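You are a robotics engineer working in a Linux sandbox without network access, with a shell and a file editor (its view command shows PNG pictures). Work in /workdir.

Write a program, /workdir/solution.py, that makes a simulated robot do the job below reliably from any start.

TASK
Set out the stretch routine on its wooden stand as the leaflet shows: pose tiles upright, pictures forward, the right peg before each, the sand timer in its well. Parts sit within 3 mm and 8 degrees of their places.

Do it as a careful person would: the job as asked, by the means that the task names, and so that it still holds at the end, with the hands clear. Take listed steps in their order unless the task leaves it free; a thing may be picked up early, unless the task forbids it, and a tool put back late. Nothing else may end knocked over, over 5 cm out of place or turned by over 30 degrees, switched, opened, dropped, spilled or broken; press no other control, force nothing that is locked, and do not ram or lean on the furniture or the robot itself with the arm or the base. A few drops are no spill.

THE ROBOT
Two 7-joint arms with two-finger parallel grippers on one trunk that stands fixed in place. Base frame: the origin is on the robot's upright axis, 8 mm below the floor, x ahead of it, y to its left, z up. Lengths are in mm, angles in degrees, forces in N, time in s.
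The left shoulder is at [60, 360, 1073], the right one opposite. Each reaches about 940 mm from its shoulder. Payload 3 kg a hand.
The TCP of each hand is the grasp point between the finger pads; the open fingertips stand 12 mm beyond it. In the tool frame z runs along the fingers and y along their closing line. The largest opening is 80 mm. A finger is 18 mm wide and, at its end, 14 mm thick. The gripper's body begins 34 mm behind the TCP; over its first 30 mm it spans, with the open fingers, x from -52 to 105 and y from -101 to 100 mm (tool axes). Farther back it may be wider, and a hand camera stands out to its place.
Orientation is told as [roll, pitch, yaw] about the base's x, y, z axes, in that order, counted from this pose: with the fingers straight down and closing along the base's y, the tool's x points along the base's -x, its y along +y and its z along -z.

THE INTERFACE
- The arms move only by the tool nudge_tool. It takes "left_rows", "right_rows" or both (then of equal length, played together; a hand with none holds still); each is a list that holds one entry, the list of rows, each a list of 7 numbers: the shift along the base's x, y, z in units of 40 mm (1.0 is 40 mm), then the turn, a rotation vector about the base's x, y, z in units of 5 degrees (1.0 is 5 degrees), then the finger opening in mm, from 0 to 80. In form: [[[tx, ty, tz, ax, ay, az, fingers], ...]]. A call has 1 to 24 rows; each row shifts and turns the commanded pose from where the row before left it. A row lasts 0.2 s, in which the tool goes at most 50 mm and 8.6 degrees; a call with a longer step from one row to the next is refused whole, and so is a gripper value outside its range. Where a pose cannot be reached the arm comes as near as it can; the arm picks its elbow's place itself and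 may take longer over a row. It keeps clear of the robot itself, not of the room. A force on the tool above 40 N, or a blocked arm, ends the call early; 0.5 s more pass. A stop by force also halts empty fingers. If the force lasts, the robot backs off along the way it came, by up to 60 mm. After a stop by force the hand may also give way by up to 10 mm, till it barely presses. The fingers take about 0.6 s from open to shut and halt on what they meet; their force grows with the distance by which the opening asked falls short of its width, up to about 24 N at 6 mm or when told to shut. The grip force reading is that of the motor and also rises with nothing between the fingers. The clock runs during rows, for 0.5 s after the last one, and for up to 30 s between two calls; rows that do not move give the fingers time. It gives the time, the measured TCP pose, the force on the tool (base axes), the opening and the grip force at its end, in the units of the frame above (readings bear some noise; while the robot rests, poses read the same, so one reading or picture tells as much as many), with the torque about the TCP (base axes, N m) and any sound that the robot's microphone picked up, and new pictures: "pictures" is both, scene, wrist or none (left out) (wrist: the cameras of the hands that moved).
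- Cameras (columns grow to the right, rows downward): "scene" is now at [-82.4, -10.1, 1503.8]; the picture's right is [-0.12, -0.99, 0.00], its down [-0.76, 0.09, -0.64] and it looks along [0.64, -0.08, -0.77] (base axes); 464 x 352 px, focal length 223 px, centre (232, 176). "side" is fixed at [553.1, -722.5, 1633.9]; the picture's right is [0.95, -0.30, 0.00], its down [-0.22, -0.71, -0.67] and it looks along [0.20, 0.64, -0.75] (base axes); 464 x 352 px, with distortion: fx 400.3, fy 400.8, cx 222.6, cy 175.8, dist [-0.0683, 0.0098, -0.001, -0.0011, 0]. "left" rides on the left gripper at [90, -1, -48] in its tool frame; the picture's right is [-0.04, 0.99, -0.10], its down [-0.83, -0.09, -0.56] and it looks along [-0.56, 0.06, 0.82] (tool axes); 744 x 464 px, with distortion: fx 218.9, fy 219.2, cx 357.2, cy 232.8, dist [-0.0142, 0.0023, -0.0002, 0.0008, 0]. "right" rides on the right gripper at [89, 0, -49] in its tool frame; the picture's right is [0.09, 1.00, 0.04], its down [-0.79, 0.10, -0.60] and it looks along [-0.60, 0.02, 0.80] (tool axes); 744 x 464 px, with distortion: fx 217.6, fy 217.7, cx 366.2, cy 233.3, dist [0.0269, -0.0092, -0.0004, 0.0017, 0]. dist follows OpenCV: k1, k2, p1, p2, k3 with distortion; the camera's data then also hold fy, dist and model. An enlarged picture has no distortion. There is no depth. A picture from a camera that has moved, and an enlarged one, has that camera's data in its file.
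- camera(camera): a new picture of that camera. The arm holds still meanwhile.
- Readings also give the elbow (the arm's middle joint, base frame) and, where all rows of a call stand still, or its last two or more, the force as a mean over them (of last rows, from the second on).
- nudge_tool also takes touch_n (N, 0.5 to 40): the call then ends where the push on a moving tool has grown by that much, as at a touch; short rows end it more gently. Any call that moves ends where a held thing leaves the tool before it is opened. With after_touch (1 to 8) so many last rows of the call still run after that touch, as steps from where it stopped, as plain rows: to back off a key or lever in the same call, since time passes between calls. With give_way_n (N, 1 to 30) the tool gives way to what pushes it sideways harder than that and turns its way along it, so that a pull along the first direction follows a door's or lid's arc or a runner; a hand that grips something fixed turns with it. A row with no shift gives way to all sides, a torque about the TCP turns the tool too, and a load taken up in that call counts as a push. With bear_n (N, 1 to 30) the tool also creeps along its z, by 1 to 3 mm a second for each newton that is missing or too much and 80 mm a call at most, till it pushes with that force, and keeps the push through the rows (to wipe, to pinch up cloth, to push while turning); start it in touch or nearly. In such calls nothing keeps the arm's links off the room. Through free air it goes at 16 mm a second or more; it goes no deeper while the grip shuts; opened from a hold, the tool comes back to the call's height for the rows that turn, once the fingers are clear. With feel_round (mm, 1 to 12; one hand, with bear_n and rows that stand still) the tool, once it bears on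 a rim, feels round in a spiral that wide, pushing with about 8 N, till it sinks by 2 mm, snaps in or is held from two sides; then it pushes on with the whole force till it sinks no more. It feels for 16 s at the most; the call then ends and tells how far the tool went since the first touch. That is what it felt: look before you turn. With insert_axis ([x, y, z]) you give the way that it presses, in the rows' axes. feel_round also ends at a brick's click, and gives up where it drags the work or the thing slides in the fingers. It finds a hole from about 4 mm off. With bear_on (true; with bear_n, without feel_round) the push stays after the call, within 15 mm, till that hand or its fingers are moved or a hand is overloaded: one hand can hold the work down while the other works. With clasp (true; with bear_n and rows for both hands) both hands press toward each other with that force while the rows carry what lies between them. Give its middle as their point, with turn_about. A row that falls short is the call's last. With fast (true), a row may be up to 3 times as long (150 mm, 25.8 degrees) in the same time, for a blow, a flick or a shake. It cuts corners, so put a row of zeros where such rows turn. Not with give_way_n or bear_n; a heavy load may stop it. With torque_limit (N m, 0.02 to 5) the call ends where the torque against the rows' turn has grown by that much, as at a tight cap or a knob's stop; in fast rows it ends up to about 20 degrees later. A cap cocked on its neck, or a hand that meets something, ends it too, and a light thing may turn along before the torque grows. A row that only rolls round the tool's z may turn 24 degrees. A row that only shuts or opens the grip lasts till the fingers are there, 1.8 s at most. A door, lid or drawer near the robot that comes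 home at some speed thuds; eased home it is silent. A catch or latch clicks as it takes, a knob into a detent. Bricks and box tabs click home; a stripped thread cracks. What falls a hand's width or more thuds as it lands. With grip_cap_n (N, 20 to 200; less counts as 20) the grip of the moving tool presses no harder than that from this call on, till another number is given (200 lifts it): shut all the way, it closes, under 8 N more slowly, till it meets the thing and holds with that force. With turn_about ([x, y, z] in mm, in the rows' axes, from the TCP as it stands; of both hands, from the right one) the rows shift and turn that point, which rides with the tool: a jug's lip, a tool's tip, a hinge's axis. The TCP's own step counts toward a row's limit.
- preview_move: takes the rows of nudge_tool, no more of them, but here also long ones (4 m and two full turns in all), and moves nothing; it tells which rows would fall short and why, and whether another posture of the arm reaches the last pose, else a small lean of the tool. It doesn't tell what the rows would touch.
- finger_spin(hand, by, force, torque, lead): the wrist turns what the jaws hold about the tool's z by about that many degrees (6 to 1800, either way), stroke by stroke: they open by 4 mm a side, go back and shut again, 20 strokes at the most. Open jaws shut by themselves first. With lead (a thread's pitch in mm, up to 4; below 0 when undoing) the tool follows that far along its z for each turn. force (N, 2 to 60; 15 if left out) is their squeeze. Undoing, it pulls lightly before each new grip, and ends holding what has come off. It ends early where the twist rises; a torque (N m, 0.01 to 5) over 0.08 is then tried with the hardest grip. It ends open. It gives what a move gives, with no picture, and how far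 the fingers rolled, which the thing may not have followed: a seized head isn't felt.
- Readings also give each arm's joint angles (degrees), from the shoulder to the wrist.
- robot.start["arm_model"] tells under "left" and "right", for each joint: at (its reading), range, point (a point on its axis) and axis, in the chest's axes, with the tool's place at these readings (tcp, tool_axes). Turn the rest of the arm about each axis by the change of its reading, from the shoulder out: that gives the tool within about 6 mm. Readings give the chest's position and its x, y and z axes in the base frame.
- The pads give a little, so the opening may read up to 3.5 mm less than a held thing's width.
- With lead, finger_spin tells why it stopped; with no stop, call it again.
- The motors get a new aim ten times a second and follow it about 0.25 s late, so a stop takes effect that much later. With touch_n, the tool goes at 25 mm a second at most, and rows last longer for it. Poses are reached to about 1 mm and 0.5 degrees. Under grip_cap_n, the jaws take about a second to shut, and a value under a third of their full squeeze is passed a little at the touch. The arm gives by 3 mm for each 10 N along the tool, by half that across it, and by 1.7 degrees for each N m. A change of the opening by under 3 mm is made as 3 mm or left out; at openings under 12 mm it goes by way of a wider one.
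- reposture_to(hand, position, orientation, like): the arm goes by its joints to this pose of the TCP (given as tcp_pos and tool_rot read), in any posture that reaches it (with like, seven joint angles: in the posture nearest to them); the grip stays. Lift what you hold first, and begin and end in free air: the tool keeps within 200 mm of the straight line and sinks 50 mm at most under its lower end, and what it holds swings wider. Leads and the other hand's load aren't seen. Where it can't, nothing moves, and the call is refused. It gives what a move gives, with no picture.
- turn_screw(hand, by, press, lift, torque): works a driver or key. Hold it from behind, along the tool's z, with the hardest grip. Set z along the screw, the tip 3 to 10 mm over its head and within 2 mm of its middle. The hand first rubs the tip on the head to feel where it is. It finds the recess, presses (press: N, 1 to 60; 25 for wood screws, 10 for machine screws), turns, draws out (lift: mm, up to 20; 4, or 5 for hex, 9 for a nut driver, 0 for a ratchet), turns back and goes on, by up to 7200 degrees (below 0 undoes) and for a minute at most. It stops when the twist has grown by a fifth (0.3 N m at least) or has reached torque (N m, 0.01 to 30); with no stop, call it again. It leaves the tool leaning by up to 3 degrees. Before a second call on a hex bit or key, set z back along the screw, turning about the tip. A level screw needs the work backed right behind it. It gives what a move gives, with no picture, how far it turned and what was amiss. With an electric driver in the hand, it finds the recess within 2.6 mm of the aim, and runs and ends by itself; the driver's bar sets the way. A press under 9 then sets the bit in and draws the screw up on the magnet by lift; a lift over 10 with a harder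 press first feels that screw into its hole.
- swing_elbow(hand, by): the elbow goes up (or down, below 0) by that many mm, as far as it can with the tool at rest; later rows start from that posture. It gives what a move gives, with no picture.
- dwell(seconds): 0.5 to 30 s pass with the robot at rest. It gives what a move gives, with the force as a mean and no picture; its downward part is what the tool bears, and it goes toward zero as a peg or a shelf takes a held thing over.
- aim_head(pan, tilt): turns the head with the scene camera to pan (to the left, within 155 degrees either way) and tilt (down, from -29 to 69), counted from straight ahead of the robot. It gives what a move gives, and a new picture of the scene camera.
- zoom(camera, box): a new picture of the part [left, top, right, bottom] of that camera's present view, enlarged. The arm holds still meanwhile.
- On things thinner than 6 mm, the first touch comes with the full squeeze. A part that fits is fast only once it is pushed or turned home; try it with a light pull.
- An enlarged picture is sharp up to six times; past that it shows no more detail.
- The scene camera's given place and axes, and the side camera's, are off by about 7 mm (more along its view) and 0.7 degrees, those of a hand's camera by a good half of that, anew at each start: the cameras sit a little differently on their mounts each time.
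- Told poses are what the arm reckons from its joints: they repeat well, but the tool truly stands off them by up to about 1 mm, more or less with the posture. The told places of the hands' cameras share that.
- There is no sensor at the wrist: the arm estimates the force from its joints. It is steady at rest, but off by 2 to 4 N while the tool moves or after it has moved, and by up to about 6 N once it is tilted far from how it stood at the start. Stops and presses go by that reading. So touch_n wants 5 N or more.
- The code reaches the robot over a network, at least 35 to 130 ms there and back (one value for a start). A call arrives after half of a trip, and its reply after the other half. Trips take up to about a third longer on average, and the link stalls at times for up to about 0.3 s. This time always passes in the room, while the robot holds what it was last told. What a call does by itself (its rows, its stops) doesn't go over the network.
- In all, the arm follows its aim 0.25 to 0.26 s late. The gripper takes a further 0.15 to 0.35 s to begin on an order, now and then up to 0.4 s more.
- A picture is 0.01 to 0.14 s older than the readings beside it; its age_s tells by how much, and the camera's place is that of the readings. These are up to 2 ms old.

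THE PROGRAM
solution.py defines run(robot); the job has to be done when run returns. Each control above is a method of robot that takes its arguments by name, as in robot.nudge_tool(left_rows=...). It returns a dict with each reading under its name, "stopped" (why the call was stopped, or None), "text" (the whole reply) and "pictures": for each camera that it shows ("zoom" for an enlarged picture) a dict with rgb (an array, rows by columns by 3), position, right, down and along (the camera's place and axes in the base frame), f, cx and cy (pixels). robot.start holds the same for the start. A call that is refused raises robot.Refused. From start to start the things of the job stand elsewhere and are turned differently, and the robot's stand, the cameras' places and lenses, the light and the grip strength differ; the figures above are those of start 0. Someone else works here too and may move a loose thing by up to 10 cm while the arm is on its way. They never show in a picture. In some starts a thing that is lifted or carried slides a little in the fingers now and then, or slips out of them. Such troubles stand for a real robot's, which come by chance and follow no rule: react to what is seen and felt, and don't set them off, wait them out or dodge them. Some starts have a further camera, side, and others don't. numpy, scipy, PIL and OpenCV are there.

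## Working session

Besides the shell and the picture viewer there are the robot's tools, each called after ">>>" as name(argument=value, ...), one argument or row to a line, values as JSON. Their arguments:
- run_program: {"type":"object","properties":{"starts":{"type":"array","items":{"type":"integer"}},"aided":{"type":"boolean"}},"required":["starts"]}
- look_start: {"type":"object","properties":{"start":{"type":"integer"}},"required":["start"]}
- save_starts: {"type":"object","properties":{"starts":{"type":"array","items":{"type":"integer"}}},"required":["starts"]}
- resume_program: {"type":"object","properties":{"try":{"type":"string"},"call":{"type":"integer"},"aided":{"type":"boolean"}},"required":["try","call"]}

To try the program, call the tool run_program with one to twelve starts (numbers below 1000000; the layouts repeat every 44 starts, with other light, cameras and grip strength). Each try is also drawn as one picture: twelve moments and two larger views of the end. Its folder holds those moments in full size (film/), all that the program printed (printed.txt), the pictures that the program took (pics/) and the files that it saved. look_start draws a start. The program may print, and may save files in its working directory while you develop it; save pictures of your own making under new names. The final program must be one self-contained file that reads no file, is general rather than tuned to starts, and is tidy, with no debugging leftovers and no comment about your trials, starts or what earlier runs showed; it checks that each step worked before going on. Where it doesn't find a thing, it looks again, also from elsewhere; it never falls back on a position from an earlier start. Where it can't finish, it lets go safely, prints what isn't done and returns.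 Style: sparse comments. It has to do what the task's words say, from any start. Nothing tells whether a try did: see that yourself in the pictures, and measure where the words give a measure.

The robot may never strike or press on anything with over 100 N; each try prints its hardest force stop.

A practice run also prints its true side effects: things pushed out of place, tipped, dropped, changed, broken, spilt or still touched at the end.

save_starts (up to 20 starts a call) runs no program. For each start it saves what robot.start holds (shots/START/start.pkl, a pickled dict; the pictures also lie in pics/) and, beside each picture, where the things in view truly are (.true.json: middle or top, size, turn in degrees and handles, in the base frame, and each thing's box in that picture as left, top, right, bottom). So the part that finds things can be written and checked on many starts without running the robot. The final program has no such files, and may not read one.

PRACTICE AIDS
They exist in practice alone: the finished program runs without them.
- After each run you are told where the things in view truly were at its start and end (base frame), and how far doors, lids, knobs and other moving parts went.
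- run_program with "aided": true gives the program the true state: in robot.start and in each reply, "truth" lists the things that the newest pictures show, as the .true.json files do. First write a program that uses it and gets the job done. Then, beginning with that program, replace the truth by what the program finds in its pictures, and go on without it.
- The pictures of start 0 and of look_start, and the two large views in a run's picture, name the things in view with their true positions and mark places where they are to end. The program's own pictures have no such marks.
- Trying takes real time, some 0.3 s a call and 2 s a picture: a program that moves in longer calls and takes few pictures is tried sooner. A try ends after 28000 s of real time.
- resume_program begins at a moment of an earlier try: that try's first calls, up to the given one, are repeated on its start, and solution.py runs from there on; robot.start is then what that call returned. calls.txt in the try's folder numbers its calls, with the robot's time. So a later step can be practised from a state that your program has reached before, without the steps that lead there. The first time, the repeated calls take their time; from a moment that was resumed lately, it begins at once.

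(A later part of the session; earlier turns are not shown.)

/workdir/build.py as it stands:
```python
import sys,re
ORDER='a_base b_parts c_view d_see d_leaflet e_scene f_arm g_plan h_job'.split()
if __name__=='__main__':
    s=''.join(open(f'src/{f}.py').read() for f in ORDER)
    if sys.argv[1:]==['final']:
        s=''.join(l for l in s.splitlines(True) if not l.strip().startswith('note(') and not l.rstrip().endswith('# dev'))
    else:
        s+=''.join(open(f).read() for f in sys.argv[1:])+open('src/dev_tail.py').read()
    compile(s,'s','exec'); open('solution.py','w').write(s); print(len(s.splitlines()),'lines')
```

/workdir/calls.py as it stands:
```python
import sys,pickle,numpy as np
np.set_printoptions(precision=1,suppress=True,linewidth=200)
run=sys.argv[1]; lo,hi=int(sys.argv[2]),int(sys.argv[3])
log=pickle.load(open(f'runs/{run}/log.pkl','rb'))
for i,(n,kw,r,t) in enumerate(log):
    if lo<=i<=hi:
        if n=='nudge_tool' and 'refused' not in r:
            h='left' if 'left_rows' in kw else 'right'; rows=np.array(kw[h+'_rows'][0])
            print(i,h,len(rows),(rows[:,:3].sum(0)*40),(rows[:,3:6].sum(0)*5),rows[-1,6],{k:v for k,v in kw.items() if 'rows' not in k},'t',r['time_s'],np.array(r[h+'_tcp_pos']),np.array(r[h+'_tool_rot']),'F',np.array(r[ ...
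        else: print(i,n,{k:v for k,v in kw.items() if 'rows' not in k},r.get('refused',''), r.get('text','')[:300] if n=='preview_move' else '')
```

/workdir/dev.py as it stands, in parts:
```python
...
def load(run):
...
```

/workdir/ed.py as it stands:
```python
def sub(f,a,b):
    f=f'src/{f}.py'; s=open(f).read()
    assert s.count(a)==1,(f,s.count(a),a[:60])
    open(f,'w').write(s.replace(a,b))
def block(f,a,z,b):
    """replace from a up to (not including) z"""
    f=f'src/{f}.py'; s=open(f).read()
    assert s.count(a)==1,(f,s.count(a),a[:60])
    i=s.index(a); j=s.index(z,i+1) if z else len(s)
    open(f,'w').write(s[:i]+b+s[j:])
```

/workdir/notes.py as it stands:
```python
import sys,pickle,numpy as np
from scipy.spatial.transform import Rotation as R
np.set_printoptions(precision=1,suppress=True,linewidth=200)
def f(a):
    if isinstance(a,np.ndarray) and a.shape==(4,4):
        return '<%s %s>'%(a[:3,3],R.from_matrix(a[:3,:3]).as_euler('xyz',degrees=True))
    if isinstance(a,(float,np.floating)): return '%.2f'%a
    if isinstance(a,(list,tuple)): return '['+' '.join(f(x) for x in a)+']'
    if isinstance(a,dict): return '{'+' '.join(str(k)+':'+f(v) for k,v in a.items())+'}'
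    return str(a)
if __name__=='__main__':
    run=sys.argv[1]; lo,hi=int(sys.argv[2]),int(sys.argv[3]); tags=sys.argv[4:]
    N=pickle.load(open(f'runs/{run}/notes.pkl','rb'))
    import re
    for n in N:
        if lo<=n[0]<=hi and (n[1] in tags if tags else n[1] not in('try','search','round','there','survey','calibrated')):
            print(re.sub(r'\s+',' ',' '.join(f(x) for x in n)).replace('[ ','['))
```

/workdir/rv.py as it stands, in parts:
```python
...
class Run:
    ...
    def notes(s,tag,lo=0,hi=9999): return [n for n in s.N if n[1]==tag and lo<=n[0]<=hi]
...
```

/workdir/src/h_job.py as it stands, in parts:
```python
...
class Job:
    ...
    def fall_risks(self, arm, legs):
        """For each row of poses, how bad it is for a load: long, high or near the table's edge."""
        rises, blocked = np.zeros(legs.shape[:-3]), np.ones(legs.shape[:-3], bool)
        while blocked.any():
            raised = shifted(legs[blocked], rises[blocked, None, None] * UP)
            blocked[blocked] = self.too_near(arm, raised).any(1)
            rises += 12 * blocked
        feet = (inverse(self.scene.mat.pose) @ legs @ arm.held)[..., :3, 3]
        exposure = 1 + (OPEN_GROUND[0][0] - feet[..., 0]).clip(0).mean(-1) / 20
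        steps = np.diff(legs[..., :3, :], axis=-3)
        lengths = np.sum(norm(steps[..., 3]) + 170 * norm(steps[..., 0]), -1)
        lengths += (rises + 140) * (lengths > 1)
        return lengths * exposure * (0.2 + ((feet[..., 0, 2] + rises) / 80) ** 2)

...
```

View /workdir/tmp/a.png

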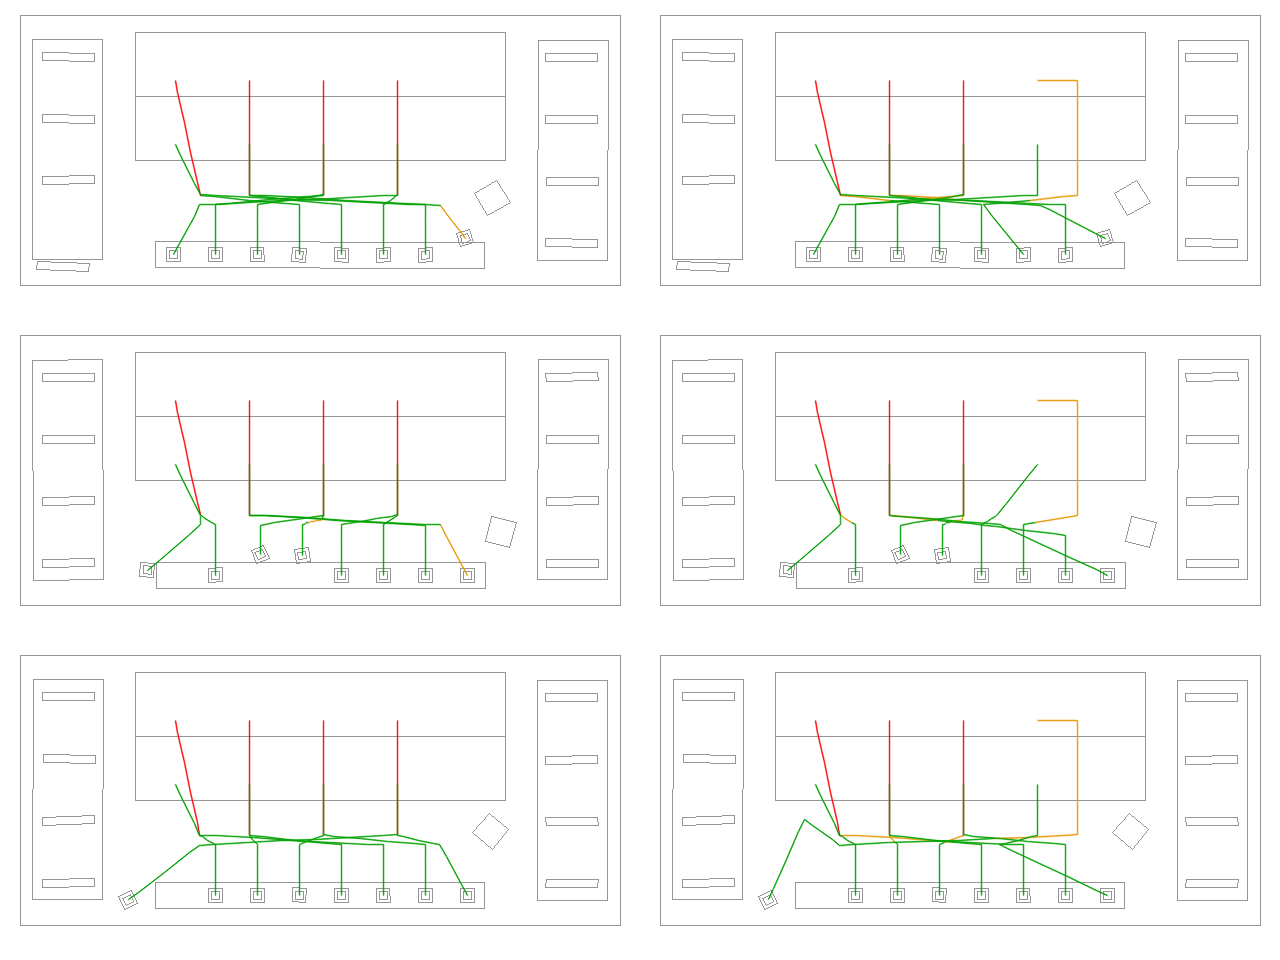

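```bash
cd /workdir && python - <<'EOF'
from ed import *
sub('h_job',"lengths += (rises + 140) * (lengths > 1)","lengths += (110 + rises + 90 * (rises > 0)) * (lengths > 1)")
EOF
OMP_NUM_THREADS=1 python tmp/t59.py 019_start67 019_start64 019_start69 019_start68 | sed 's/np.int64//g'; python build.py; python notes.py 019_start64 157 250 move lower put trouble regrip seat digits| cut -c1-200; python calls.py 019_start64 228 246 j | cut -c1-260
```

```text
019_start67 tile 10 rows [400, 446] risk [381, 295] high [(62), (14)] t 1.3
019_start67 peg 8 rows [217, 215] risk [186, 203] high [(32), (27)] t 1.1
019_start64 tile 8 rows [247, 272] risk [236, 177] high [(41), (0)] t 1.2
019_start64 peg 8 rows [235, 256] risk [227, 233] high [(33), (27)] t 1.1
019_start69 tile 14 rows [571, 602] risk [570, 364] high [(143), (7)] t 1.2
019_start69 peg 8 rows [215, 224] risk [177, 201] high [(32), (27)] t 1.1
019_start68 tile 11 rows [446, 535] risk [554, 432] high [(128), (50)] t 0.9
019_start68 peg 6 rows [171, 175] risk [182, 185] high [(39), (27)] t 1.0
1944 lines
157 move yellow tile 2.07 right 52 <[738.7 -271.6 890.1] [180. -20. 0.1]> wood stand <[753.8 -22. 856.6] [0. 0. -1.5]>
172 digits [4]
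172 seat wood stand <[651.9 -16.4 820.6] [0. 0. -1.5]>
175 digits [4]
175 seat wood stand <[651.9 -16.4 820.6] [0. 0. -1.5]>
177 lower 0 0 18.98 [-0.2 -1.3 -0.6]
180 lower 1.60 0 3.99 [-0.9 -3.3 9.2]
182 lower 1.60 0 3.85 [-0.5 -3.8 8.7]
182 put yellow tile True [-0.5 -3.8 8.7]
185 move green tile 2.07 right 52 <[563.2 236. 890.1] [-180. -20. -0.1]> wood stand <[751.9 -96. 856.6] [0. 0. -1.5]>
187 move green tile 2.11 right 52 <[562.3 236. 889.6] [-180. -39. -0.1]> wood stand <[751.9 -96. 856.6] [0. 0. -1.5]>
189 move green tile 2.16 right 52 <[564.2 236. 890.3] [-180. -0. -0.1]> wood stand <[751.9 -96. 856.6] [0. 0. -1.5]>
191 move green tile 2.17 left 52 <[563.2 236. 890.1] [-180. -20. -0.1]> wood stand <[751.9 -96. 856.6] [0. 0. -1.5]>
207 digits [5]
207 seat wood stand <[651.9 -16.4 820.6] [0. 0. -1.5]>
210 digits [4 5]
210 seat wood stand <[652.4 -17. 819.6] [0. 0. -1.2]>
212 lower 0 0 -0.47 [-1.7 2. 2.4]
212 put green tile True [-1.7 2. 2.4]
214 move teal tile 1.03 right 52 <[675.5 -269.8 872.1] [180. -20. -0.4]> wood stand <[693.3 127.2 827.6] [0. 0. -1.2]>
228 put teal tile False [-2.1 1.5 -0.3]
230 put teal tile False [-0.3 0.6 -1. ]
235 seat wood rack <[649.8 -273.5 819.3] [-0. 0. -1.5]>
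238 seat wood rack <[650.3 -272.6 819.3] [-0. 0. -1.5]>
240 lower 0 0 7.69 [2.1 -1. -0.8]
242 lower 0 0 0.07 [5.2 -0.1 1.4]
242 put teal tile True [5.2 -0.1 1.4]
245 trouble the right arm did not get there: out of reach
228 right 24 [-69.2 375.7  22.5] [ 0.  -0.3 -0.4] 44.0 {} t 461.8 [608.3  83.5 915.8] [  0.1  20.4 178.9] F [-2.1  1.5 -0.3] w 52.0  [ 164  -82  -92   98 -103   85  -96]
229 right 6 [ 0.  0. 22.] [0. 0. 0.] 44.0 {} t 463.7 [608.2  83.3 938. ] [  0.   20.3 178.9] F [-1.5  0.9 -1.8] w 52.0  [ 164  -81  -90   97 -101   86  -97]
230 right 18 [-44.9 153.2 -29.3] [ 0.1  0.1 -0.1] 44.0 {} t 465.6 [607.9  84.  900.7] [  0.   20.4 178.9] F [-0.3  0.6 -1. ] w 52.0  [ 164  -88  -89   98 -108   88  -97]
231 right 6 [ 0.  0. 22.] [-0. -0.  0.] 44.0 {} t 467.4 [607.8  83.8 922.6] [  0.   20.3 178.9] F [ 0.1 -0.3 -2.8] w 52.0  [ 164  -84  -89   98 -105   88  -97]
232 right 24 [  -1.9 -122.1    1.9] [ 16.3  22.3 -98.1] 44.0 {} t 473.1 [606.2 -37.3 924.5] [ 2.4  0.3 79.1] F [ 0.9  0.9 -0.8] w 52.0  [149 -83 -88 100 -80  92 -10]
233 right 24 [  10.2 -232.9   56. ] [-15.2  18.6 -78.7] 44.0 {} t 478.5 [ 616.7 -270.2  980.2] [-0.2 20.4 -1.7] F [ 2.3 -0.9  0.5] w 52.0  [127 -77 -85  98 -61 107  50]
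234 right 4 [-0.6 -0.8  0.4] [ 0.2 -0.1 -0.1] 44.0 {} t 479.9 [ 616.6 -271.   981.1] [-0.1 20.4 -1.7] F [2.4 0.6 0.3] w 52.0  [127 -77 -84  98 -61 107  50]
235 camera {'camera': 'right'}  
236 right 8 [  3.1  -1.7 -76.1] [ 0.  -0.   0.1] 44.0 {} t 482.5 [ 618.9 -272.8  904.3] [ 0.4 20.  -1.5] F [ 0.  -0.9  2.1] w 52.0  [126 -82 -90 101 -66 101  49]
237 right 7 [  0.1   0.  -17.9] [-0.1  0.1  0. ] 44.0 {'touch_n': 8} t 484.5 [ 619.1 -273.   887.3] [ 0.3 20.  -1.5] F [2.  1.  0.7] w 52.0  [126 -82 -92 101 -68 100  49]
238 camera {'camera': 'right'}  
239 right 4 [0.4 0.8 0.7] [0.  0.  0.1] 44.0 {} t 486.3 [ 619.8 -272.   887.2] [ 0.3 20.  -1.5] F [ 1.2 -0.1 -0.6] w 52.0  [126 -82 -92 101 -68 100  49]
240 right 7 [  0.    0.  -17.7] [-0.1  0.1  0. ] 44.0 {'touch_n': 12} t 488.0 [ 620.9 -271.3  879.3] [-0.4 19.8 -1.7] F [ 2.1 -1.  -0.8] w 52.0 stopped in row 6 (right hand): the force on the tool changed by as muc [127 -82 -93 101 -68  99  49]
241 right 22 [-0.  0. -3.] [-0.  0. -0.] 44.0 {} t 493.0 [ 619.7 -272.5  876.9] [-0.1 20.3 -1.6] F [ 3.1 -0.9 -1.3] w 52.0  [127 -82 -93 101 -68  99  49]
242 right 4 [-1.1 -0.6 -6.7] [0.4 0.5 0.1] 44.0 {'touch_n': 15} t 494.5 [ 619.8 -272.8  871.8] [ 0.3 20.6 -1.1] F [ 5.2 -0.1  1.4] w 52.0  [127 -82 -94 100 -68  99  48]
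243 right 2 [0.  0.  2.2] [ 0. -0. -0.] 58.0 {} t 496.0 [ 618.8 -272.5  871.6] [ 0.3 20.6 -1.1] F [ 2.1 -0.5 -0.6] w 57.9  [127 -82 -94 101 -68  99  48]
244 right 8 [ 0.   0.  49.5] [ 0. -0.  0.] 58.0 {} t 498.2 [ 618.  -272.6  921. ] [ 0.3 20.6 -1.1] F [ 0.9  0.  -0.8] w 57.9  [126 -80 -90 100 -64 102  49]
245 right 4 [1.8 0.7 0.3] [-0.3 -0.3 -0.3] 58.0 {} t 499.7 [ 620.4 -271.3  921.6] [ 0.  20.6 -1.6] F [ 1.  -1.2  0.2] w 57.9  [127 -80 -90  99 -64 102  49]
246 right 24 [90.1 72.8 34. ] [  7.3 -33.1 115.5] 58.0 {} t 505.1 [ 709.4 -197.9  954.3] [-11.    6.  115.3] F [-0.5  0.6 -0.7] w 57.9  [132 -82 -86 103 -92  86 -60]
```

```bash
cd /workdir && cat > tmp/t60.py <<'EOF'
import sys,os,pickle,numpy as np
for run in sorted(os.listdir('runs')):
    if run[:3] not in sys.argv[1:]: continue
    log=pickle.load(open(f'runs/{run}/log.pkl','rb')); N=pickle.load(open(f'runs/{run}/notes.pkl','rb')); o=run+' %d'%[n for n in N if n[1]=='calibrated'][0][2][0,3]
    for h in('left','right'):
        J=np.array([l[2][h+'_joint angles'] for l in log if h+'_joint angles' in l[2]]); E=np.array([l[2][h+'_elbow'] for l in log if h+'_elbow' in l[2]])
        o+=f' | j1 {J[:,0].min():.0f}..{J[:,0].max():.0f} j3 {J[:,2].min():.0f}..{J[:,2].max():.0f} elbow z>{E[:,2].min():.0f} |y|>{abs(E[:,1]).min():.0f}'
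    print(o,'unreach',sum(n[1]=='unreachable' for n in N))
print(log[0][2]['arm_model']['right']['range'])
EOF
python tmp/t60.py 018 019; python - <<'EOF'
import pickle,numpy as np
log=pickle.load(open('/workdir/runs/019_start64/log.pkl','rb')); last=None
for i,l in enumerate(log[:230]):
    r=l[2]
    if i>108 and 'right_elbow' in r:
        J=np.array(r['right_joint angles'])
        if last is None or abs(J-last)[:3].max()>12: print(i,l[0],np.round(r['right_tcp_pos']),np.round(r['right_tool_rot']),J.round(),np.round(r['right_elbow'])); last=J
EOF
```

```text
018_start20 653 | j1 -4..74 j3 -34..33 elbow z>1129 |y|>99 | j1 -2..78 j3 -63..31 elbow z>1148 |y|>82 unreach 0
018_start21 707 | j1 -8..83 j3 -56..29 elbow z>1152 |y|>111 | j1 -8..68 j3 -53..29 elbow z>1134 |y|>110 unreach 0
018_start22 668 | j1 -144..150 j3 -144..132 elbow z>1155 |y|>131 | j1 -4..164 j3 -145..21 elbow z>1042 |y|>80 unreach 0
018_start23 757 | j1 -22..58 j3 -50..23 elbow z>1138 |y|>159 | j1 -24..68 j3 -50..38 elbow z>1129 |y|>102 unreach 0
018_start24 764 | j1 -15..118 j3 -146..30 elbow z>1077 |y|>101 | j1 -87..66 j3 -50..72 elbow z>1119 |y|>155 unreach 0
018_start25 780 | j1 -13..67 j3 -46..26 elbow z>1101 |y|>105 | j1 -46..55 j3 -40..35 elbow z>1124 |y|>149 unreach 0
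018_start26 715 | j1 -29..51 j3 -27..29 elbow z>1180 |y|>147 | j1 -13..157 j3 -125..24 elbow z>1154 |y|>89 unreach 0
018_start27 761 | j1 -49..46 j3 -29..25 elbow z>1163 |y|>171 | j1 -46..77 j3 -68..31 elbow z>1104 |y|>70 unreach 0
018_start28 706 | j1 -48..78 j3 -72..48 elbow z>1123 |y|>163 | j1 -26..39 j3 -25..32 elbow z>1154 |y|>165 unreach 0
018_start29 769 | j1 -51..118 j3 -146..42 elbow z>1105 |y|>109 | j1 -53..48 j3 -41..37 elbow z>1130 |y|>192 unreach 0
018_start30 717 | j1 -144..90 j3 -90..133 elbow z>1115 |y|>115 | j1 -13..46 j3 -24..31 elbow z>1127 |y|>143 unreach 0
018_start31 732 | j1 -3..118 j3 -146..25 elbow z>1191 |y|>100 | j1 -128..83 j3 -72..126 elbow z>1079 |y|>56 unreach 0
019_start29 770 | j1 -55..78 j3 -51..41 elbow z>1103 |y|>86 | j1 -52..45 j3 -27..36 elbow z>1144 |y|>155 unreach 0
019_start64 651 | j1 -5..155 j3 -144..36 elbow z>1135 |y|>73 | j1 -6..164 j3 -119..36 elbow z>1084 |y|>107 unreach 3
019_start65 707 | j1 -10..61 j3 -36..32 elbow z>1155 |y|>116 | j1 -3..68 j3 -56..25 elbow z>1134 |y|>113 unreach 0
019_start66 669 | j1 -3..73 j3 -60..27 elbow z>1137 |y|>108 | j1 -5..76 j3 -44..33 elbow z>1129 |y|>106 unreach 0
019_start67 757 | j1 1..118 j3 -146..20 elbow z>1126 |y|>124 | j1 -49..65 j3 -55..39 elbow z>1116 |y|>120 unreach 0
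019_start68 764 | j1 -39..118 j3 -146..33 elbow z>1131 |y|>122 | j1 -141..116 j3 -145..132 elbow z>1109 |y|>66 unreach 0
019_start69 780 | j1 -16..64 j3 -45..26 elbow z>1105 |y|>102 | j1 -54..43 j3 -28..40 elbow z>1122 |y|>165 unreach 0
019_start70 716 | j1 -41..164 j3 -120..33 elbow z>1178 |y|>139 | j1 -17..72 j3 -52..25 elbow z>1152 |y|>91 unreach 0
019_start71 760 | j1 -41..46 j3 -28..24 elbow z>1164 |y|>173 | j1 -36..65 j3 -50..40 elbow z>1127 |y|>102 unreach 0
019_start72 706 | j1 -144..49 j3 -31..133 elbow z>1131 |y|>157 | j1 -61..63 j3 -41..35 elbow z>1147 |y|>198 unreach 0
019_start73 770 | j1 -53..67 j3 -47..41 elbow z>1108 |y|>97 | j1 -50..47 j3 -28..30 elbow z>1160 |y|>162 unreach 0
019_start75 733 | j1 -29..45 j3 -26..30 elbow z>1207 |y|>159 | j1 -38..67 j3 -52..27 elbow z>1128 |y|>122 unreach 0
[[-164.0, 164.0], [-99.0, 99.0], [-164.0, 164.0], [6.0, 174.0], [-164.0, 164.0], [-33.0, 179.0], [-209.0, 119.0]]
113 nudge_tool [ 400. -499. 1100.] [-0. -0. 90.] [ 39. -55. -49. 144. -39.  82. -78.] [ -78. -554. 1297.]
162 nudge_tool [ 739. -271.  921.] [   0.   20. -180.] [ 131.  -53. -114.  106.  -74.   48. -130.] [ 295. -517. 1237.]
170 nudge_tool [607. -19. 929.] [ -0.  20. 178.] [ 153.  -46. -112.  113.  -74.   53. -100.] [ 316. -403. 1271.]
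171 nudge_tool [754. -22. 967.] [ -0.  20. 178.] [ 164.  -62. -112.   80.  -75.   66. -118.] [ 362. -369. 1197.]
192 nudge_tool [ 400. -500. 1099.] [-0.  0. 90.] [ 52. -68. -54. 142. -49.  92. -68.] [ -59. -617. 1235.]
220 nudge_tool [ 676. -269.  921.] [  0.  20. 180.] [ 117.  -66.  -97.  119.  -90.   62. -121.] [ 266. -585. 1189.]
228 nudge_tool [608.  84. 916.] [  0.  20. 179.] [ 164.  -82.  -92.   98. -103.   85.  -96.] [ 384. -368. 1113.]
```

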